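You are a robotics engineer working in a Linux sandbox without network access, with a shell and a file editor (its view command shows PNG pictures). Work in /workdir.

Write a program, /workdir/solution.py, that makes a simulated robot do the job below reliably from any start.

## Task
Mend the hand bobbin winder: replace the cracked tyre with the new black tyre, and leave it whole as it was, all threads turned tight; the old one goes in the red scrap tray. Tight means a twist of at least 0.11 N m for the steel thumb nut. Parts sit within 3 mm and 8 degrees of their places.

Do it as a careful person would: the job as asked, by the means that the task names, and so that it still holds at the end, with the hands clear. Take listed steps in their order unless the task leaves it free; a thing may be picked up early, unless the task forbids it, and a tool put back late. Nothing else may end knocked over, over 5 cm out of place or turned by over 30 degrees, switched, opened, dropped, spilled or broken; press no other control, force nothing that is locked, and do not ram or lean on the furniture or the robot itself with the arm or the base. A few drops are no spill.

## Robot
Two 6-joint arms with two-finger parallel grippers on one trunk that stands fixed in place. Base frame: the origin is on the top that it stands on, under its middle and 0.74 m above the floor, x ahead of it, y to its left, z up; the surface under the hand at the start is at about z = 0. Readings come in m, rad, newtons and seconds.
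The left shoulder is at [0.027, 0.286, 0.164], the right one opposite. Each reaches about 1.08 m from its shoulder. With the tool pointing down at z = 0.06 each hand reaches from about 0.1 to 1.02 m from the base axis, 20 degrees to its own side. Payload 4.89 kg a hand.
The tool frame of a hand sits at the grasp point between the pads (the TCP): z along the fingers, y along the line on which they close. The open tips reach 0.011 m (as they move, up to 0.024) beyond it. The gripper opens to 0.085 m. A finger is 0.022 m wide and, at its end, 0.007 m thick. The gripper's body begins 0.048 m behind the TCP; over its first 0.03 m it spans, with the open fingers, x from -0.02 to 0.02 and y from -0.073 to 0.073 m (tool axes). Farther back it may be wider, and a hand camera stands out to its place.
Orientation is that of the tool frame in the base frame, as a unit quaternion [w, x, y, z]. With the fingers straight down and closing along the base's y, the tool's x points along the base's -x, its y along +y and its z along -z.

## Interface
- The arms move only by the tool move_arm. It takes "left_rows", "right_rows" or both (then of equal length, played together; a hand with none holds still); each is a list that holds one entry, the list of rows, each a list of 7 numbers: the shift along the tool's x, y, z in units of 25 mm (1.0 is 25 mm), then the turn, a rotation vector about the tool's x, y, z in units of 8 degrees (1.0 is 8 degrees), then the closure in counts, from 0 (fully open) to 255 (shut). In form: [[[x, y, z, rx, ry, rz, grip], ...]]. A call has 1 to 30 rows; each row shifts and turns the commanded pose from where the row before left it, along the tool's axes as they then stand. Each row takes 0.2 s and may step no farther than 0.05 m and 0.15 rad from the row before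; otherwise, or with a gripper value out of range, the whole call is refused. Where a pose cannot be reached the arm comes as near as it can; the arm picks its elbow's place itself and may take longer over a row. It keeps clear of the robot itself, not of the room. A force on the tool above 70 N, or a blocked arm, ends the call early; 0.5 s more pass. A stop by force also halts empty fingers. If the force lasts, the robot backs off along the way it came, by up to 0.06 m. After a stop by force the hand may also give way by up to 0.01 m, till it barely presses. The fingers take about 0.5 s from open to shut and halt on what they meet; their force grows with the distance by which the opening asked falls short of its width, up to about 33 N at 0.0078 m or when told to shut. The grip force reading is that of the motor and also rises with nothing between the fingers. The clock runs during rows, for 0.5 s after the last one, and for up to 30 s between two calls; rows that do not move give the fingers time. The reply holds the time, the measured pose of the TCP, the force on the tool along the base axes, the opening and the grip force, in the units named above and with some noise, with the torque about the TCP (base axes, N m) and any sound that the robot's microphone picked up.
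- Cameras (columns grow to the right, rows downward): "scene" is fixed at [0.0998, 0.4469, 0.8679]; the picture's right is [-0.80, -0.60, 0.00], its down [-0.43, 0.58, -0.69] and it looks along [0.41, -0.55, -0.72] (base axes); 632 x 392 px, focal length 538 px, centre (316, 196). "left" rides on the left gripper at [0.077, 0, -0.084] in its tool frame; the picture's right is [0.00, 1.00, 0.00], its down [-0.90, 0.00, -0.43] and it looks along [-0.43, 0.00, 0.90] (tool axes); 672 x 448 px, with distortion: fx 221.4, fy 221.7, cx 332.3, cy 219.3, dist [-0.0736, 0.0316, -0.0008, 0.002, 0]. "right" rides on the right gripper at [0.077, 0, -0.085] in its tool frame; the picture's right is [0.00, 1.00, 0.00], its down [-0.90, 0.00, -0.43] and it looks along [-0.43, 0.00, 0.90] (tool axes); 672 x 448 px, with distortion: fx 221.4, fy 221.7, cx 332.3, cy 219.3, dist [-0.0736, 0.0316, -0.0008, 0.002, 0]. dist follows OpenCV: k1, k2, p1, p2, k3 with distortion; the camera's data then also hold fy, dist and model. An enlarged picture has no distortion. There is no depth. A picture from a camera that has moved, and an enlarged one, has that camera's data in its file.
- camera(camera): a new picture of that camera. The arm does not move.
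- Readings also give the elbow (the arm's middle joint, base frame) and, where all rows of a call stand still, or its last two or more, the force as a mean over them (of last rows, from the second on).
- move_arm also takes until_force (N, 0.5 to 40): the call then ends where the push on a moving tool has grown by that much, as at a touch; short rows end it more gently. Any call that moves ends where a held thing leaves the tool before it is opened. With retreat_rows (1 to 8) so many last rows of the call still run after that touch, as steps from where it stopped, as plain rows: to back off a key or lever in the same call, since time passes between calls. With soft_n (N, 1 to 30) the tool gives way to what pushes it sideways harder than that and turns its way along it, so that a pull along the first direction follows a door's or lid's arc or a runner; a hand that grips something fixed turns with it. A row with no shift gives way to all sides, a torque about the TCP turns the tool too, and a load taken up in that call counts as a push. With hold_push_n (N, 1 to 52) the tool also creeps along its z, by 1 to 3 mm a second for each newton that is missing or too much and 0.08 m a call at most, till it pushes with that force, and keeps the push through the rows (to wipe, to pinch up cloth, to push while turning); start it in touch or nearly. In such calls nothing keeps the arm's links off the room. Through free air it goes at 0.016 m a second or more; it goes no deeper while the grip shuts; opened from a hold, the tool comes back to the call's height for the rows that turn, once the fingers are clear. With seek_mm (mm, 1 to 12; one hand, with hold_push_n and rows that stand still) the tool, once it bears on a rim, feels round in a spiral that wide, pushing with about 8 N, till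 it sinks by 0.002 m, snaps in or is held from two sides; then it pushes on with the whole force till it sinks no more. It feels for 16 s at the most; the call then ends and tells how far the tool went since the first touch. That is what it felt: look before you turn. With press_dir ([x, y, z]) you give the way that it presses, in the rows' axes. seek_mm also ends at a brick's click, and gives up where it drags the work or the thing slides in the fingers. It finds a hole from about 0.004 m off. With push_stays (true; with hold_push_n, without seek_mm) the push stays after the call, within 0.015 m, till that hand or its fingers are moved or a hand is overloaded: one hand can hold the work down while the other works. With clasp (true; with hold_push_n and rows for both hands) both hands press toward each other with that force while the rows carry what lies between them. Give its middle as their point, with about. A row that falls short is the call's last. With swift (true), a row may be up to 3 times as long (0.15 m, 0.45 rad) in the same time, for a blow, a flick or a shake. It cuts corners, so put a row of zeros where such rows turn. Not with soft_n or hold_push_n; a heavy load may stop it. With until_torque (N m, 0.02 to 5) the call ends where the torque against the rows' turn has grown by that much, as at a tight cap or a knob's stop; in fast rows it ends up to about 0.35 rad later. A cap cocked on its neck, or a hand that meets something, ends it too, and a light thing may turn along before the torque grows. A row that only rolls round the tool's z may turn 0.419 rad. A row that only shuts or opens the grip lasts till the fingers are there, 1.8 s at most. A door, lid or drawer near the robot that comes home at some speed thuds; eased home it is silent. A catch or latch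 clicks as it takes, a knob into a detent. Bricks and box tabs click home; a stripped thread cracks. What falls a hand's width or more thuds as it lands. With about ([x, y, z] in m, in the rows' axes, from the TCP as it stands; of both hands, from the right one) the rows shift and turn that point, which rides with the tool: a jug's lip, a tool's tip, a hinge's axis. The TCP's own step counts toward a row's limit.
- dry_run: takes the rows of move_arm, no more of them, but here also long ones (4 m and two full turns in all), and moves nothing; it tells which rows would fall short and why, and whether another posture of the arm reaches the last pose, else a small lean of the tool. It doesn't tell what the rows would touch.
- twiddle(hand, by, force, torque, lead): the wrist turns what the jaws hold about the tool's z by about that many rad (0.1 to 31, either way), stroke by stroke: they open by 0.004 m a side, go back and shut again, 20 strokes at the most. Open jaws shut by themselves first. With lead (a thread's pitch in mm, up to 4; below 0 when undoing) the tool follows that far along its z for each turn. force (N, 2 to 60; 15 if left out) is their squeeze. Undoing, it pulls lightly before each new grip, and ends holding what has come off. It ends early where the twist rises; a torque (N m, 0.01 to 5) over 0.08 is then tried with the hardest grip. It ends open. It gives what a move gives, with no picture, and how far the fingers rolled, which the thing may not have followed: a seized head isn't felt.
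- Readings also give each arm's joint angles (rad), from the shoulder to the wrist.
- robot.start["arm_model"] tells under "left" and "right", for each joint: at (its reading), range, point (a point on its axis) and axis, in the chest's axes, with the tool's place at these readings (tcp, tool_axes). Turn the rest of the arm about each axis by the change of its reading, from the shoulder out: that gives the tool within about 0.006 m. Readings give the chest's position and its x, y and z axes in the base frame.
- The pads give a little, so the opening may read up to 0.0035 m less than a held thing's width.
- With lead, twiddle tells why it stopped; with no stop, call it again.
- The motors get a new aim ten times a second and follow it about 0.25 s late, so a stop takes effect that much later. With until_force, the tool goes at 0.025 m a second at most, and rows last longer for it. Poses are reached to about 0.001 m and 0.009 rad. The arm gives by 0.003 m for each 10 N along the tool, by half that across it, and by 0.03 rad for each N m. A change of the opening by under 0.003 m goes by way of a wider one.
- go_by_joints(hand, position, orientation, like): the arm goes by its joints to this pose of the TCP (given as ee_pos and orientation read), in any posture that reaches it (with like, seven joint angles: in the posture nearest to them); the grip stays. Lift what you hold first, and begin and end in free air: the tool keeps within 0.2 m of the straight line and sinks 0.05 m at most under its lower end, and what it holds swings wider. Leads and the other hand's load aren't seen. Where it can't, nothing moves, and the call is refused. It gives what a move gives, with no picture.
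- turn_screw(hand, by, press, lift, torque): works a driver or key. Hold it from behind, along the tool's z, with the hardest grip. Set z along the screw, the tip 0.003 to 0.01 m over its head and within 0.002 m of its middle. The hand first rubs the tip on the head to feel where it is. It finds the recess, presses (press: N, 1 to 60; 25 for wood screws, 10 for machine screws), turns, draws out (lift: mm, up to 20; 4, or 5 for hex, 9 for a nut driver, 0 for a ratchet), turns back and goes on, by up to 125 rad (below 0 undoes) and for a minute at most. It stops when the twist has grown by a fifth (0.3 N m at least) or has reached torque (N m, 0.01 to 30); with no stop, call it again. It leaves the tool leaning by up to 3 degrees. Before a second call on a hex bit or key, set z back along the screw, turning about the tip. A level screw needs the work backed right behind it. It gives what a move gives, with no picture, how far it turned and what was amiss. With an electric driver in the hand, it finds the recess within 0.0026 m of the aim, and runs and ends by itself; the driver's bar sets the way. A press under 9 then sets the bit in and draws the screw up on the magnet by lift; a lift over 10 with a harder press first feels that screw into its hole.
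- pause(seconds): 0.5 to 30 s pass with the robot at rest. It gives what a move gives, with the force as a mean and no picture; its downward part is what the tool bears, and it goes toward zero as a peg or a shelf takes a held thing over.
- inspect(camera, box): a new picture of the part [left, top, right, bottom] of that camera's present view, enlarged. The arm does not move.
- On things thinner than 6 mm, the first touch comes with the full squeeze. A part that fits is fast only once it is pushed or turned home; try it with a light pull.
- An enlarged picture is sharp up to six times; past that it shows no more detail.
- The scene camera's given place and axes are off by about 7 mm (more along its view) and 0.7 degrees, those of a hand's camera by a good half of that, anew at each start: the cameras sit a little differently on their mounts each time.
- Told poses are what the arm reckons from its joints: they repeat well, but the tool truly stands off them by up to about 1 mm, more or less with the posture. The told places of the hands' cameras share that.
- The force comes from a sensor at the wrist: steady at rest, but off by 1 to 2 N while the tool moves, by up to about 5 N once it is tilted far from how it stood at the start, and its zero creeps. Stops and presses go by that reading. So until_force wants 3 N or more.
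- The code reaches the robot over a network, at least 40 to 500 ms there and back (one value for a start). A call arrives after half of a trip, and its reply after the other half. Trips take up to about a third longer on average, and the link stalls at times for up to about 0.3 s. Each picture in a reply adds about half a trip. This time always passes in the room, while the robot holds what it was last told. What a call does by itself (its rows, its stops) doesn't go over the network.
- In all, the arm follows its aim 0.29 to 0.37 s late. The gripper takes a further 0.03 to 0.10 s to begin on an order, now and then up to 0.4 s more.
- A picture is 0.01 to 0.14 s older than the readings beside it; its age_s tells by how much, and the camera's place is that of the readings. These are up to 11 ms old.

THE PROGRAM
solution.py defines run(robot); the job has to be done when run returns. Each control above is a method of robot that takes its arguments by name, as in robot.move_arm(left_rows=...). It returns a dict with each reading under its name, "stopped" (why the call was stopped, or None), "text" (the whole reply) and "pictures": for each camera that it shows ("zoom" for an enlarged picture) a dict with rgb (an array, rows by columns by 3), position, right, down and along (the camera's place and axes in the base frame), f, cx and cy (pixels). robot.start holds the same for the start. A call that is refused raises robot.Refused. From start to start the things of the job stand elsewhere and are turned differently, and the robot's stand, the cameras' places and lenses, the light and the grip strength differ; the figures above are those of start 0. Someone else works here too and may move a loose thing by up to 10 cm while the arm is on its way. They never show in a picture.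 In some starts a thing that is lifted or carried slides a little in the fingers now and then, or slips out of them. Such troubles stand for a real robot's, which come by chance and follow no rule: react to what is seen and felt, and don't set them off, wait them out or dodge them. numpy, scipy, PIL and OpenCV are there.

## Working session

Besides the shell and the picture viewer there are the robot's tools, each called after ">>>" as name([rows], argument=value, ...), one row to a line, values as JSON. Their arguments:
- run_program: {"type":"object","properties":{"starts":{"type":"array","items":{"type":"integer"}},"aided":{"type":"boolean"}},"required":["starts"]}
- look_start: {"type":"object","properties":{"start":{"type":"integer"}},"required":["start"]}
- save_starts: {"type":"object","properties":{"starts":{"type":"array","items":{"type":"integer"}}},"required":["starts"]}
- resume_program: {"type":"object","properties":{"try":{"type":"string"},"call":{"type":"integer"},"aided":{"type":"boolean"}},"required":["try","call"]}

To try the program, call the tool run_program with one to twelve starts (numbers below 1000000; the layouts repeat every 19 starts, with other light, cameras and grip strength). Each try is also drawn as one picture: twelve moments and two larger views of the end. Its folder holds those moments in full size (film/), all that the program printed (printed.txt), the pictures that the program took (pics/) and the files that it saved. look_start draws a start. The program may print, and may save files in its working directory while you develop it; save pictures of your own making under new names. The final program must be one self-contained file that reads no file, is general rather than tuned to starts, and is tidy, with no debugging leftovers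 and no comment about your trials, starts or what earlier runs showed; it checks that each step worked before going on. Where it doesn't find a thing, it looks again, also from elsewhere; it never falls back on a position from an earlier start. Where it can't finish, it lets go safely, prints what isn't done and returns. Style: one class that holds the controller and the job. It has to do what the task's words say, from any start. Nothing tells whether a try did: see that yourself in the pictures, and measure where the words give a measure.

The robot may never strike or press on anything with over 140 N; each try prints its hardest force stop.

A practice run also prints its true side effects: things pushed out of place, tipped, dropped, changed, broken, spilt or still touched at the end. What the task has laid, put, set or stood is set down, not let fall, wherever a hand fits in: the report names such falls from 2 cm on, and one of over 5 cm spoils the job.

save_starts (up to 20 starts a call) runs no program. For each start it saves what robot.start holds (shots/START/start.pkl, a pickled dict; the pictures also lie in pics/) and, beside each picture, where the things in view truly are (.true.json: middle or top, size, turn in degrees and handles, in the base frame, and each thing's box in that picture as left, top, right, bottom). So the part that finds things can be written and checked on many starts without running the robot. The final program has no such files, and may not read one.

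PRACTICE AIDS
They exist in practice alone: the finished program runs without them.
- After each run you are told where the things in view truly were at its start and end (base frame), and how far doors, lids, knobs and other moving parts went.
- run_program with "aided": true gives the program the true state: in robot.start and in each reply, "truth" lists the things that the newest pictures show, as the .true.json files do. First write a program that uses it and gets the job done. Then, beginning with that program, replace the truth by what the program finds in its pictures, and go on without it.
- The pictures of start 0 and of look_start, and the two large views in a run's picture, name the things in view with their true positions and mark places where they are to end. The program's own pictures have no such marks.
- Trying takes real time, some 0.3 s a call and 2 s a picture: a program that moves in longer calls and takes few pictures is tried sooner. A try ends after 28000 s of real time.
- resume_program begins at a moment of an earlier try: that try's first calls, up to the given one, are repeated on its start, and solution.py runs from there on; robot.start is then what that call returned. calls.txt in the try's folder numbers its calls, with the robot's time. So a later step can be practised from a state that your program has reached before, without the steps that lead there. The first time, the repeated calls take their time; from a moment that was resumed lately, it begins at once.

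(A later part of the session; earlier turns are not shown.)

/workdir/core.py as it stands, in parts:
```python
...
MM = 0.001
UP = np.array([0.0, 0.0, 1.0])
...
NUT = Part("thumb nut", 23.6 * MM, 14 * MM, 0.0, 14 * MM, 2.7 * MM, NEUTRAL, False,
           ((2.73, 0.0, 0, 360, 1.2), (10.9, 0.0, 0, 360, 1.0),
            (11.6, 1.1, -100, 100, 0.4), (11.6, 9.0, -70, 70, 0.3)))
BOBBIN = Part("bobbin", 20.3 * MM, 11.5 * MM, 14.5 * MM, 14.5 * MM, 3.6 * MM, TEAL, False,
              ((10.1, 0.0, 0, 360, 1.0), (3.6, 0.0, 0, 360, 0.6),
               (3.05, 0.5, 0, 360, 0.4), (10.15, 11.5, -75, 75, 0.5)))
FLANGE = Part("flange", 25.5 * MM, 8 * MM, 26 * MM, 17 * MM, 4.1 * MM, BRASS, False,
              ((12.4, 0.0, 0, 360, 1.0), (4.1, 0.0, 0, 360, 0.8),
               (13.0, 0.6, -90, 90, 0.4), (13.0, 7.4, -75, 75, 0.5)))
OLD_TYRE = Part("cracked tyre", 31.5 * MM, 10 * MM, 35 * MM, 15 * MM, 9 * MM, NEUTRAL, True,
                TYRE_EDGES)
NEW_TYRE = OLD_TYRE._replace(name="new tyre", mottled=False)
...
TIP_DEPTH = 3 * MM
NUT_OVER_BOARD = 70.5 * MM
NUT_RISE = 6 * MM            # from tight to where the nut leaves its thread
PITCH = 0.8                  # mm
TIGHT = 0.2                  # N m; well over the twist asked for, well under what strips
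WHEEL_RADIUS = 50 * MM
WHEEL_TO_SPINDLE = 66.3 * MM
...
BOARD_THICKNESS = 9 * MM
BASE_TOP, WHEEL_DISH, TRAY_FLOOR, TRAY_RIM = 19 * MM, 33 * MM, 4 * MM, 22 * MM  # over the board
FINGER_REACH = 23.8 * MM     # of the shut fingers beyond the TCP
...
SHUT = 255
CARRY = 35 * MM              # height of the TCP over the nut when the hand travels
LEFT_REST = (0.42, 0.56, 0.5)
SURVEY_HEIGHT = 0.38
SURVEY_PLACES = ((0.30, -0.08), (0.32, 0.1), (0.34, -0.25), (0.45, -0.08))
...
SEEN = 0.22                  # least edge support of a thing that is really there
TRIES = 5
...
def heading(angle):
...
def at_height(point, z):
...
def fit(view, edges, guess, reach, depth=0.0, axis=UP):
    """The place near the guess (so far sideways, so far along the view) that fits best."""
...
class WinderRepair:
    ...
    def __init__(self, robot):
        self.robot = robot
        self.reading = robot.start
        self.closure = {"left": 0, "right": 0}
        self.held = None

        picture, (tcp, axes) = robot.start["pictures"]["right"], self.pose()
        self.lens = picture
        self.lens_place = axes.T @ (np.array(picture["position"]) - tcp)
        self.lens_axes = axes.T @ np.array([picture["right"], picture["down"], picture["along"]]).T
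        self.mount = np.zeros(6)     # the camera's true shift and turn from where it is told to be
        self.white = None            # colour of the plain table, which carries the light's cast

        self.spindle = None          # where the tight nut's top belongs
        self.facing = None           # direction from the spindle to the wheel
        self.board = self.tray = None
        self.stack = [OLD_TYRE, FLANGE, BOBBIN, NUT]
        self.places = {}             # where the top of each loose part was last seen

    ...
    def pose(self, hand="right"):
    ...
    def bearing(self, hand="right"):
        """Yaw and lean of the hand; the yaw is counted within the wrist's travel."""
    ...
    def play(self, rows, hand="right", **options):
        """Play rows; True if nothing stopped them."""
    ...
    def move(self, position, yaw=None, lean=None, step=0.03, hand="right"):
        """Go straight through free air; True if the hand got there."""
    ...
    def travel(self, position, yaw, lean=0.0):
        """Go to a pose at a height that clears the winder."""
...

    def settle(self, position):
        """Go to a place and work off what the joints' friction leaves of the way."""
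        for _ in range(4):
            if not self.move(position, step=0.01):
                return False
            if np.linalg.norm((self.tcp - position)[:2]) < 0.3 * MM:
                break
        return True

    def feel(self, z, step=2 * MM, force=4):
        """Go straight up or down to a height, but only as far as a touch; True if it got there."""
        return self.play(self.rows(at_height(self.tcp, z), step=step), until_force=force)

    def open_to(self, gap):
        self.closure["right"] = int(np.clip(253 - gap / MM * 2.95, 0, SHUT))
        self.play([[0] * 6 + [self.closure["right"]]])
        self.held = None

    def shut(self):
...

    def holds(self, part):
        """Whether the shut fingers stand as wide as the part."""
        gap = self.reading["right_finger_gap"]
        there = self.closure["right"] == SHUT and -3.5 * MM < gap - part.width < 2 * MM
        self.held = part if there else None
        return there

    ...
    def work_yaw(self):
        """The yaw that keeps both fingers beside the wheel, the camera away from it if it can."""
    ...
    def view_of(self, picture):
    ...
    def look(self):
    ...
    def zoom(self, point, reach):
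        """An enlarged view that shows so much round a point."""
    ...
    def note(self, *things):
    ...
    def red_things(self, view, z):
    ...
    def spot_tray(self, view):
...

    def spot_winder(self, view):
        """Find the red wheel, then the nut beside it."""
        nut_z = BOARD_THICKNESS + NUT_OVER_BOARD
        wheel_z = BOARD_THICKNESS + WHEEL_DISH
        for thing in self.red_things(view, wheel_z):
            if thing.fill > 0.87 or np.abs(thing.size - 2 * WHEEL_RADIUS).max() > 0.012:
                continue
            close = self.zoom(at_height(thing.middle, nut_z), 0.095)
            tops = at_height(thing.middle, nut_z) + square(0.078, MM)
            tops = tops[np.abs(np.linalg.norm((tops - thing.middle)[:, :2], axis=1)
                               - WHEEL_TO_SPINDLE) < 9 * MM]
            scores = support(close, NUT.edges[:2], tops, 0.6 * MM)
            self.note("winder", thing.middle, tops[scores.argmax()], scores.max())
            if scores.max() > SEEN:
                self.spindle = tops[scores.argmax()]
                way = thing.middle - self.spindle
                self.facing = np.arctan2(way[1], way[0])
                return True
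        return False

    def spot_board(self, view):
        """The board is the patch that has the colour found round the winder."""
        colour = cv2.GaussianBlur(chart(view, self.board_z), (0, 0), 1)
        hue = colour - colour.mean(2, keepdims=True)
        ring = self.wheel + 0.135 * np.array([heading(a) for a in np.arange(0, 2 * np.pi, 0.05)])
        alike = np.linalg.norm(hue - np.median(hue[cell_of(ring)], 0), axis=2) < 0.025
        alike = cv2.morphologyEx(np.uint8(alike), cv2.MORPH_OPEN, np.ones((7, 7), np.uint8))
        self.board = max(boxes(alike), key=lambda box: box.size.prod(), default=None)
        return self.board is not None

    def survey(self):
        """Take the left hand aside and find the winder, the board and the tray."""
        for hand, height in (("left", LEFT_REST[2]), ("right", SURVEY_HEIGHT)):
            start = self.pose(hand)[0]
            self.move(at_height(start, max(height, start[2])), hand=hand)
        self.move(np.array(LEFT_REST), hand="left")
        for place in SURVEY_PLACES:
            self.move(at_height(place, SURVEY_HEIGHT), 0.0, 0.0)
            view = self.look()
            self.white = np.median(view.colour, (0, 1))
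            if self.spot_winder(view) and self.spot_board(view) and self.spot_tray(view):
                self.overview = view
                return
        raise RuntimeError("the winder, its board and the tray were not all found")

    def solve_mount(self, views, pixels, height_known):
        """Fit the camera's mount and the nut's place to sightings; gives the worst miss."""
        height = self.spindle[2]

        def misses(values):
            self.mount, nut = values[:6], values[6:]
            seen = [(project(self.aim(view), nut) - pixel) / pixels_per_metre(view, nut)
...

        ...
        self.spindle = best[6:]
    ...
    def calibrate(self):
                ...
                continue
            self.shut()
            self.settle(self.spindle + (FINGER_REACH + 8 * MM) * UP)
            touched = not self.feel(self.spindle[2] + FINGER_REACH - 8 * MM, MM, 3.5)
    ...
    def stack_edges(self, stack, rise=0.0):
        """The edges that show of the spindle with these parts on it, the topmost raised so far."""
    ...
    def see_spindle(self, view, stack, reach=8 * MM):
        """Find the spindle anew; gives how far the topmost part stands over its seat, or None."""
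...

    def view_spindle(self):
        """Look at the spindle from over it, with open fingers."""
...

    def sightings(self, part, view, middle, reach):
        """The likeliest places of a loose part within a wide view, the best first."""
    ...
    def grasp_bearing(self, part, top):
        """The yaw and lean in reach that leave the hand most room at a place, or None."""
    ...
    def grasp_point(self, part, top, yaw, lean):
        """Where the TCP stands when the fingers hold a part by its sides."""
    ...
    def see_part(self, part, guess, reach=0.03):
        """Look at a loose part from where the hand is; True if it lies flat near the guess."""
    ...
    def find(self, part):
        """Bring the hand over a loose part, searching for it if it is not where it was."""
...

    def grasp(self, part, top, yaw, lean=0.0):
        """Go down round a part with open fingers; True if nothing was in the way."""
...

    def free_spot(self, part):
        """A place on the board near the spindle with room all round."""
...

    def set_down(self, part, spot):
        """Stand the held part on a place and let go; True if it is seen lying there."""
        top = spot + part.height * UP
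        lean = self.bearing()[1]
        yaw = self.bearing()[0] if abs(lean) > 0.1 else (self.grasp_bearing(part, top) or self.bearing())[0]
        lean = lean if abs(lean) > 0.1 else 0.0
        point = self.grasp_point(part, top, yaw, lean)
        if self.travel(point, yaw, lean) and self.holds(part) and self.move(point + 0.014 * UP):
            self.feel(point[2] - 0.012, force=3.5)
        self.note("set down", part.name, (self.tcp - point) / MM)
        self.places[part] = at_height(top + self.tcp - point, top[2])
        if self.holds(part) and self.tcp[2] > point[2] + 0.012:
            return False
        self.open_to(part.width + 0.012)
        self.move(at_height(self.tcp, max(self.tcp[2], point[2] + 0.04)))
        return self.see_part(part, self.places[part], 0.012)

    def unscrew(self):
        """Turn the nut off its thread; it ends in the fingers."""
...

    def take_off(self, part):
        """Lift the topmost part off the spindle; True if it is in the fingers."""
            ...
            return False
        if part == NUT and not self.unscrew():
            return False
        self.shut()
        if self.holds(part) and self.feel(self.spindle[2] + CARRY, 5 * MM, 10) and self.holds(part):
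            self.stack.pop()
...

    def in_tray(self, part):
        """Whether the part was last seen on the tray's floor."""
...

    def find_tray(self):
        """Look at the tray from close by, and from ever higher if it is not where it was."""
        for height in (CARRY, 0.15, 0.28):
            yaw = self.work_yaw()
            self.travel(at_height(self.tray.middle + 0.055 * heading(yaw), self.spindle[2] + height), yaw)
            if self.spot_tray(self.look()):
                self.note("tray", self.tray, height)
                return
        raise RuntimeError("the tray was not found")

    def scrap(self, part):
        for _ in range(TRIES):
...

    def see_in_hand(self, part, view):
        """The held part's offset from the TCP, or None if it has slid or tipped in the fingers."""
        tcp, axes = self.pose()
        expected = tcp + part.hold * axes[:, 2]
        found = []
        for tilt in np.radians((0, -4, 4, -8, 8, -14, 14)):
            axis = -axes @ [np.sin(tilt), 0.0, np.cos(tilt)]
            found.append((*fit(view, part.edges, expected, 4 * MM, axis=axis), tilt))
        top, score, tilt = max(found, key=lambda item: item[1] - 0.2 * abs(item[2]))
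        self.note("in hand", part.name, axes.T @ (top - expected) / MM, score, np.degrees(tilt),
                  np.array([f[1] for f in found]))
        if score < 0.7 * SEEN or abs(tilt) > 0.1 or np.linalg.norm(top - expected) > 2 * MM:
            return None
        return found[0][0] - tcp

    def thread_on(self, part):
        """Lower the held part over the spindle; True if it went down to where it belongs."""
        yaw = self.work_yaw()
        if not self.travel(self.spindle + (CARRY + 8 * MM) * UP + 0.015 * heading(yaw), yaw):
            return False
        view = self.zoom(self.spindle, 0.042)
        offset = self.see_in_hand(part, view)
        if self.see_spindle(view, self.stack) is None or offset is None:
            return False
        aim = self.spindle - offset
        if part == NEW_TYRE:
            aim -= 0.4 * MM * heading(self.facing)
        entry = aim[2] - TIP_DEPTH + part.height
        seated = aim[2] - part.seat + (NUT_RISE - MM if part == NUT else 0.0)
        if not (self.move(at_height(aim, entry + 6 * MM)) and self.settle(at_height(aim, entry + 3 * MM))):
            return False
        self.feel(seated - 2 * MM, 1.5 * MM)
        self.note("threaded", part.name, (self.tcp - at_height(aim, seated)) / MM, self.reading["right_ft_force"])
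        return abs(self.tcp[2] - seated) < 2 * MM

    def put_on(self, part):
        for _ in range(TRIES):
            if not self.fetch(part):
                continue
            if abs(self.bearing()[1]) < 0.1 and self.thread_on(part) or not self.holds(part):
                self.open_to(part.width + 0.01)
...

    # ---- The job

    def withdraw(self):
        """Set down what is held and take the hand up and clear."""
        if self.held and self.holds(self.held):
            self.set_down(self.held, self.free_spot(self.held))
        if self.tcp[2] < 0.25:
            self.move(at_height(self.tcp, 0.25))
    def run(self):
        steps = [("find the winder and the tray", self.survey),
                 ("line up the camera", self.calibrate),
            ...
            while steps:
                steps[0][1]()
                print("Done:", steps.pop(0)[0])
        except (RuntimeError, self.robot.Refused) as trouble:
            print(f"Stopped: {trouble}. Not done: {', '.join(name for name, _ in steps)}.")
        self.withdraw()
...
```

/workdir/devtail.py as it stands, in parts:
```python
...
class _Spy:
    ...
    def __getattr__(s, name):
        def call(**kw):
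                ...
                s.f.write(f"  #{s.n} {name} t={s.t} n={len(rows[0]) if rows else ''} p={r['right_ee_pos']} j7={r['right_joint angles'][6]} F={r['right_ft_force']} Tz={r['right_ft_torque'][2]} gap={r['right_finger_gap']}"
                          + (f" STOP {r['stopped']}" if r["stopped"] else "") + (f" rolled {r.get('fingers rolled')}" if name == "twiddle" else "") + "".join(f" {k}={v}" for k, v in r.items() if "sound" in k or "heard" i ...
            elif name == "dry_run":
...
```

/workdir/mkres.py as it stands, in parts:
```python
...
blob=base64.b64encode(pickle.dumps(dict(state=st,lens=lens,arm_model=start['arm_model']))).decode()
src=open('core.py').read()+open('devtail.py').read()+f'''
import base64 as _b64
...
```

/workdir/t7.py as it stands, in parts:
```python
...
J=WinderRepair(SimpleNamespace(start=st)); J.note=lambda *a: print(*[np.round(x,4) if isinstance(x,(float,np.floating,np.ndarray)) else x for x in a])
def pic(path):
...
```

```bash
cd /workdir && python3 - <<'E'
import re
s=open('core.py').read()
def rep(a,b,cnt=1):
    global s
    assert s.count(a)>=1,(a)
    s=s.replace(a,b)
def cut(start,end,new):
    global s
    i=s.index(start); j=s.index(end,i); s=s[:i]+new+s[j:]
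rep("LEFT_REST = (0.42, 0.56, 0.5)\n","LEFT_REST = (0.5, 0.4, 0.68)  # high up, with the shoulder turned clear of the board\n")
rep("        self.held = None\n\n        picture","        self.held = None\n        self.grip = None             # the held part's top in the tool's frame\n\n        picture")
cut("    def settle(self","    def feel(",'''    def settle(self, position):
        """Come down to a place in two moves, the second of which mends the first one's error."""
        return self.move(position + 4 * MM * UP) and self.move(position)

''')
cut("    def open_to(self","    def holds(",'''    def set_fingers(self, closure):
        if closure != self.closure["right"]:
            self.closure["right"] = closure
            self.play([[0] * 6 + [closure]])

    def open_to(self, gap):
        self.set_fingers(int(np.clip(253 - gap / MM * 2.95, 0, SHUT)))
        self.held = None

''')
rep("self.shut()","self.set_fingers(SHUT)")
cut("    def spot_winder(self","    def spot_board(",'''    def spot_winder(self, view):
        """Find the red wheel, then the spindle beside it."""
        nut_z = BOARD_THICKNESS + NUT_OVER_BOARD if self.spindle is None else self.spindle[2]
        for thing in self.red_things(view, nut_z - NUT_OVER_BOARD + WHEEL_DISH):
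            if thing.fill > 0.87 or np.abs(thing.size - 2 * WHEEL_RADIUS).max() > 0.012:
                continue
            close = self.zoom(at_height(thing.middle, nut_z), 0.095)
            ways = [heading(angle) for angle in np.radians(np.arange(0, 360, 12))]
            top, score = max((fit(close, self.stack_edges(self.stack),
                                  at_height(thing.middle + WHEEL_TO_SPINDLE * way, nut_z), 9 * MM)
                              for way in ways), key=lambda pair: pair[1])
            self.note("winder", thing.middle, top, score)
            if score > 0.8 * SEEN:
                way = thing.middle - top
                self.spindle, self.facing = top, np.arctan2(way[1], way[0])
                return True
        return False

''')
cut("    def survey(self","    def solve_mount(",'''    def clear_the_way(self):
        """Raise both hands, and take the left one out of the right one's way."""
        for hand in ("left", "right"):
            start = self.pose(hand)[0]
            self.move(at_height(start, max(SURVEY_HEIGHT, start[2])), hand=hand)
        if not self.move(np.array(LEFT_REST), 0.0, -1.3, hand="left"):
            raise RuntimeError("the left hand did not get aside")

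    def survey(self):
        """Find the winder, the board and the tray from high up."""
        self.move(at_height(self.tcp, SURVEY_HEIGHT))
        for place in SURVEY_PLACES:
            self.move(at_height(place, SURVEY_HEIGHT), 0.0, 0.0)
            self.overview = view = self.look()
            self.white = np.median(view.colour, (0, 1))
            if self.spot_winder(view) and self.spot_board(view) and self.spot_tray(view):
                return
        raise RuntimeError("the winder, its board and the tray were not all found")

''')
rep("self.board = self.tray = None","self.board = self.tray = self.overview = None")
rep("self.settle(self.spindle + (FINGER_REACH + 8 * MM) * UP)","self.move(self.spindle + (FINGER_REACH + 8 * MM) * UP)")
cut("    def view_spindle(self","    def sightings(",'''    def check_spindle(self, part):
        """Look whether the part is on the spindle; gives how far the topmost one is raised."""
        others = [other for other in self.stack if other != part]
        for attempt in range(4):
            if attempt == 2:
                self.survey()
            self.open_to(part.width + 0.012)
            self.travel(self.spindle + (CARRY + attempt % 2 * 0.04) * UP, self.work_yaw())
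            view = self.zoom(self.spindle - 0.02 * UP, 0.04)
            for stack in (others + [part], others):
                rise = self.see_spindle(view, stack, 0.015)
                if rise is not None:
                    self.stack = stack
                    return rise
        raise RuntimeError("what is on the spindle could not be made out")

''')
cut("    def grasp(self","    def free_spot(",'''    def reach_round(self, part, top, yaw, lean=0.0):
        """Go down round a part with open fingers; True if nothing was in the way."""
        point = self.grasp_point(part, top, yaw, lean)
        there = (self.settle(point + (FINGER_REACH - part.hold + 5 * MM) * UP)
                 and self.feel(point[2], 4 * MM))
        tcp, axes = self.pose()
        self.grip = axes.T @ (top - tcp) * (1, 0, 1)
        return there

    def pick_up(self, part):
        """Find a loose part and lift it; True if it is in the fingers."""
        self.find(part)
        if not self.reach_round(part, self.places[part], *self.bearing()):
            return False
        self.set_fingers(SHUT)
        if not self.holds(part):
            return False
        del self.places[part]
        self.move(self.tcp + 0.02 * UP, step=7 * MM)
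        return self.holds(part)

''')
cut("    def take_off(self","    def in_tray(",'''    def take_off(self, part, rise):
        """Lift the topmost part off the spindle; True if it is in the fingers."""
        if not self.reach_round(part, self.spindle - (part.seat - rise) * UP, self.work_yaw()):
            return False
        if part == NUT and not self.unscrew():
            return False
        self.set_fingers(SHUT)
        if self.holds(part) and self.feel(self.spindle[2] + CARRY, 5 * MM, 10) and self.holds(part):
            self.stack.remove(part)
            return True
        return False

    def fetch(self, part):
        """Get a part into the fingers, from the spindle or from where it lies."""
        if self.holds(part) and part not in self.stack:
            return True
        if part not in self.places:
            rise = self.check_spindle(part)
            if part in self.stack:
                return self.take_off(part, rise)
        return self.pick_up(part)

    def lay_aside(self, part):
        for _ in range(TRIES):
            if self.fetch(part) and self.set_down(part, self.free_spot(part)):
                return
        raise RuntimeError(f"the {part.name} could not be laid aside")

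''')
cut("    def set_down(self","    def unscrew(",'''    def set_down(self, part, spot):
        """Stand the held part on a place and let go; True if it is seen lying there."""
        top = spot + part.height * UP
        yaw, lean = self.bearing()
        if abs(lean) < 0.1:
            yaw, lean = (self.grasp_bearing(part, top) or (yaw, lean))[0], 0.0
        point = self.grasp_point(part, top, yaw, lean)
        if not (self.travel(point, yaw, lean) and self.holds(part) and self.move(point + 0.012 * UP)):
            return False
        self.feel(point[2] - 0.012, force=3.5)
        self.note("set down", part.name, (self.tcp - point) / MM)
        if self.holds(part) and self.tcp[2] > point[2] + 0.01:
            return False
        self.open_to(part.width + 0.012)
        self.move(at_height(self.tcp, point[2] + 0.04))
        return self.see_part(part, top, 0.012)

''')
cut("    def find_tray(self","    def scrap(",'''    def find_tray(self):
        """Look at the tray from close by, and survey the table if it is not where it was."""
        self.travel(at_height(self.tray.middle + 0.055 * heading(0.0), self.spindle[2] + CARRY), 0.0)
        if not self.spot_tray(self.look()):
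            self.survey()
        self.note("tray", self.tray)

''')
cut("    def see_in_hand(self","    # ---- The job",'''    def see_in_hand(self, part, view):
        """The held part's offset from the TCP, or None if it has slid or tipped in the fingers."""
        tcp, axes = self.pose()
        expected = tcp + axes @ self.grip
        found = []
        for tilt in np.radians((0, -5, 5, -10, 10, -17, 17)):
            axis = -axes @ [np.sin(tilt), 0.0, np.cos(tilt)]
            found.append((*fit(view, part.edges, expected, 4 * MM, axis=axis), tilt))
        top, score, tilt = max(found, key=lambda item: item[1] - 0.2 * abs(item[2]))
        level = found[0][0]
        self.note("in hand", part.name, self.grip / MM, axes.T @ (level - expected) / MM, np.degrees(tilt), np.array([f[1] for f in found]))
        if score < 0.7 * SEEN or abs(tilt) > 0.1 or np.linalg.norm(level - expected) > 2 * MM:
            return None
        return level - tcp

    def thread_on(self, part):
        """Lower the held part over the spindle; True if it went down to where it belongs."""
        yaw = self.work_yaw()
        if abs(self.bearing()[1]) > 0.1:
            return False
        if not self.travel(self.spindle + (CARRY + 8 * MM) * UP + 0.015 * heading(yaw), yaw):
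            return False
        view = self.zoom(self.spindle, 0.042)
        offset = self.see_in_hand(part, view)
        if self.see_spindle(view, self.stack) is None or offset is None:
            return False
        aim = self.spindle - offset
        if part == NEW_TYRE:
            aim -= 0.3 * MM * heading(self.facing)
        seated = aim[2] - part.seat + (NUT_RISE - MM if part == NUT else 0.0)
        if not self.settle(aim + (part.height - TIP_DEPTH + 2.5 * MM) * UP):
            return False
        # A firm push lets the chamfers centre the part; where it bears on a rim, it feels round.
        for _ in range(3):
            self.feel(seated + 1.5 * MM, 1.5 * MM, 10)
            self.note("pushed", part.name, (self.tcp - at_height(aim, seated)) / MM)
            if self.tcp[2] < seated + 2.5 * MM or not self.holds(part):
                break
            self.play([[0] * 6 + [SHUT]] * 5, hold_push_n=8, seek_mm=2.5)
            if self.tcp[2] < seated + 2.5 * MM or not self.holds(part):
                break
        else:
            return False
        self.feel(seated - 2 * MM, MM, 3.5)
        self.note("threaded", part.name, (self.tcp - at_height(aim, seated)) / MM)
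        return True

    def put_on(self, part):
        for _ in range(TRIES):
            if not self.fetch(part):
                continue
            if not self.thread_on(part):
                self.lay_down_held()
            self.check_spindle(part)
            if part in self.stack:
                return
        raise RuntimeError(f"the {part.name} could not be put on the spindle")

    def lay_down_held(self):
        """If a part is still in the fingers, stand it on the board."""
        for _ in range(TRIES):
            if self.held is None or not self.holds(self.held):
                return
            self.set_down(self.held, self.free_spot(self.held))
        raise RuntimeError("what the hand holds could not be set down")

    def tighten(self):
        """Turn the nut down until the twist has risen and it is seen to sit on the bobbin."""
        twisted = False
        for _ in range(TRIES):
            rise = self.check_spindle(NUT)
            if NUT not in self.stack:
                self.put_on(NUT)
            elif twisted and rise < 1.5 * MM:
                return
            elif self.reach_round(NUT, self.spindle + rise * UP, self.work_yaw()):
                self.twiddle(by=31, lead=PITCH, torque=TIGHT)
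                twisted = "torque asked for" in (self.reading["stopped"] or "")
        raise RuntimeError("the nut did not come tight")

''')
cut("    def unscrew(self","    def take_off(",'''    def twiddle(self, **options):
        """Turn the nut between the fingers until the wrist has a reason to stop."""
        self.closure["right"] = None
        for _ in range(6):
            self.reading = self.robot.twiddle(hand="right", force=30, **options)
            if self.reading["stopped"]:
                break
        if "still held" in (self.reading["stopped"] or ""):
            self.set_fingers(SHUT)
        else:
            self.open_to(NUT.width + 0.012)

''')
rep('''        if part == NUT and not self.unscrew():
            return False
        self.set_fingers(SHUT)
        if self.holds(part) and self.feel''','''        if part == NUT:
            self.twiddle(by=-31, lead=-PITCH)
        else:
            self.set_fingers(SHUT)
        if self.holds(part) and self.feel''')
rep('''        if self.held and self.holds(self.held):
            self.set_down(self.held, self.free_spot(self.held))
''','''        self.lay_down_held()
''')
rep('steps = [("find the winder and the tray", self.survey),','steps = [("take the left hand aside", self.clear_the_way),\n                 ("find the winder and the tray", self.survey),')
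rep('''                steps[0][1]()
                print("Done:", steps.pop(0)[0])
''','''                steps[0][1]()
                steps.pop(0)
            print("The winder is mended.")
''')
open('core.py','w').write(s)
d=open('devtail.py').read().replace('''f" STOP {r['stopped']}"''','''f" STOP {r['stopped'].replace('the force on the tool changed by as much as was asked; the commanded pose now lies on the row','touch').split(chr(39)+'s line')[0]}"''')
open('devtail.py','w').write(d)
E
cat > t8.py <<'E'
exec(open('t7.py').read().split('t=time.time()')[0])
import glob
for s in (0,5,9,11):
    f=sorted(glob.glob(f'runs/011_start{s}/pics/*.png')); print(f[:6])
    wide=[x for x in f if 'right' in x][1]; z=[x for x in f if 'zoom' in x][0]
    J.mount=np.zeros(6); J.spindle=None; J.stack=[OLD_TYRE,FLANGE,BOBBIN,NUT]; v=J.view_of(pic(wide)); J.white=np.median(v.colour,(0,1)); J.zoom=lambda *a:J.view_of(pic(z))
    t=time.time(); print(J.spot_winder(v),time.time()-t)
E
python3 t8.py; python3 -m pyflakes core.py 2>&1 | head
```

```text
True namespace(middle=array([ 0.3738, -0.0053,  0.    ]), size=array([0.7186, 0.3241]), angle=np.float64(1.5530677626736995), fill=np.float64(0.9863948060050131)) True namespace(middle=array([0.391, 0.229, 0.   ]), size=array([0.118, 0.094]), angle=np.float64(1.5707963267948966), fill=np.float64(0.9651997746677071))
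['runs/011_start0/pics/000_left.png', 'runs/011_start0/pics/000_right.png', 'runs/011_start0/pics/000_scene.png', 'runs/011_start0/pics/006_right.png', 'runs/011_start0/pics/007_zoom.png', 'runs/011_start0/pics/011_zoom.png']
winder [0.37  0.024 0.   ] [ 0.3709 -0.0396  0.0795] 0.5049
True 0.404005765914917
['runs/011_start5/pics/000_left.png', 'runs/011_start5/pics/000_right.png', 'runs/011_start5/pics/000_scene.png', 'runs/011_start5/pics/006_right.png', 'runs/011_start5/pics/007_zoom.png', 'runs/011_start5/pics/011_zoom.png']
winder [0.225 0.031 0.   ] [ 0.2247 -0.0354  0.0795] 0.5867
True 0.4197683334350586
['runs/011_start9/pics/000_left.png', 'runs/011_start9/pics/000_right.png', 'runs/011_start9/pics/000_scene.png', 'runs/011_start9/pics/006_right.png', 'runs/011_start9/pics/007_zoom.png', 'runs/011_start9/pics/011_zoom.png']
winder [0.272 0.028 0.   ] [ 0.2722 -0.038   0.0795] 0.581
True 0.413985013961792
['runs/011_start11/pics/000_left.png', 'runs/011_start11/pics/000_right.png', 'runs/011_start11/pics/000_scene.png', 'runs/011_start11/pics/006_right.png', 'runs/011_start11/pics/007_zoom.png', 'runs/011_start11/pics/011_zoom.png']
winder [ 0.3757 -0.0701  0.    ] [ 0.3752 -0.1345  0.0795] 0.5189
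True 0.40711522102355957
python3.13: No module named pyflakes
```

```bash
cd /workdir && cat core.py devtail.py > solution.py
```

```text
(no output)
```

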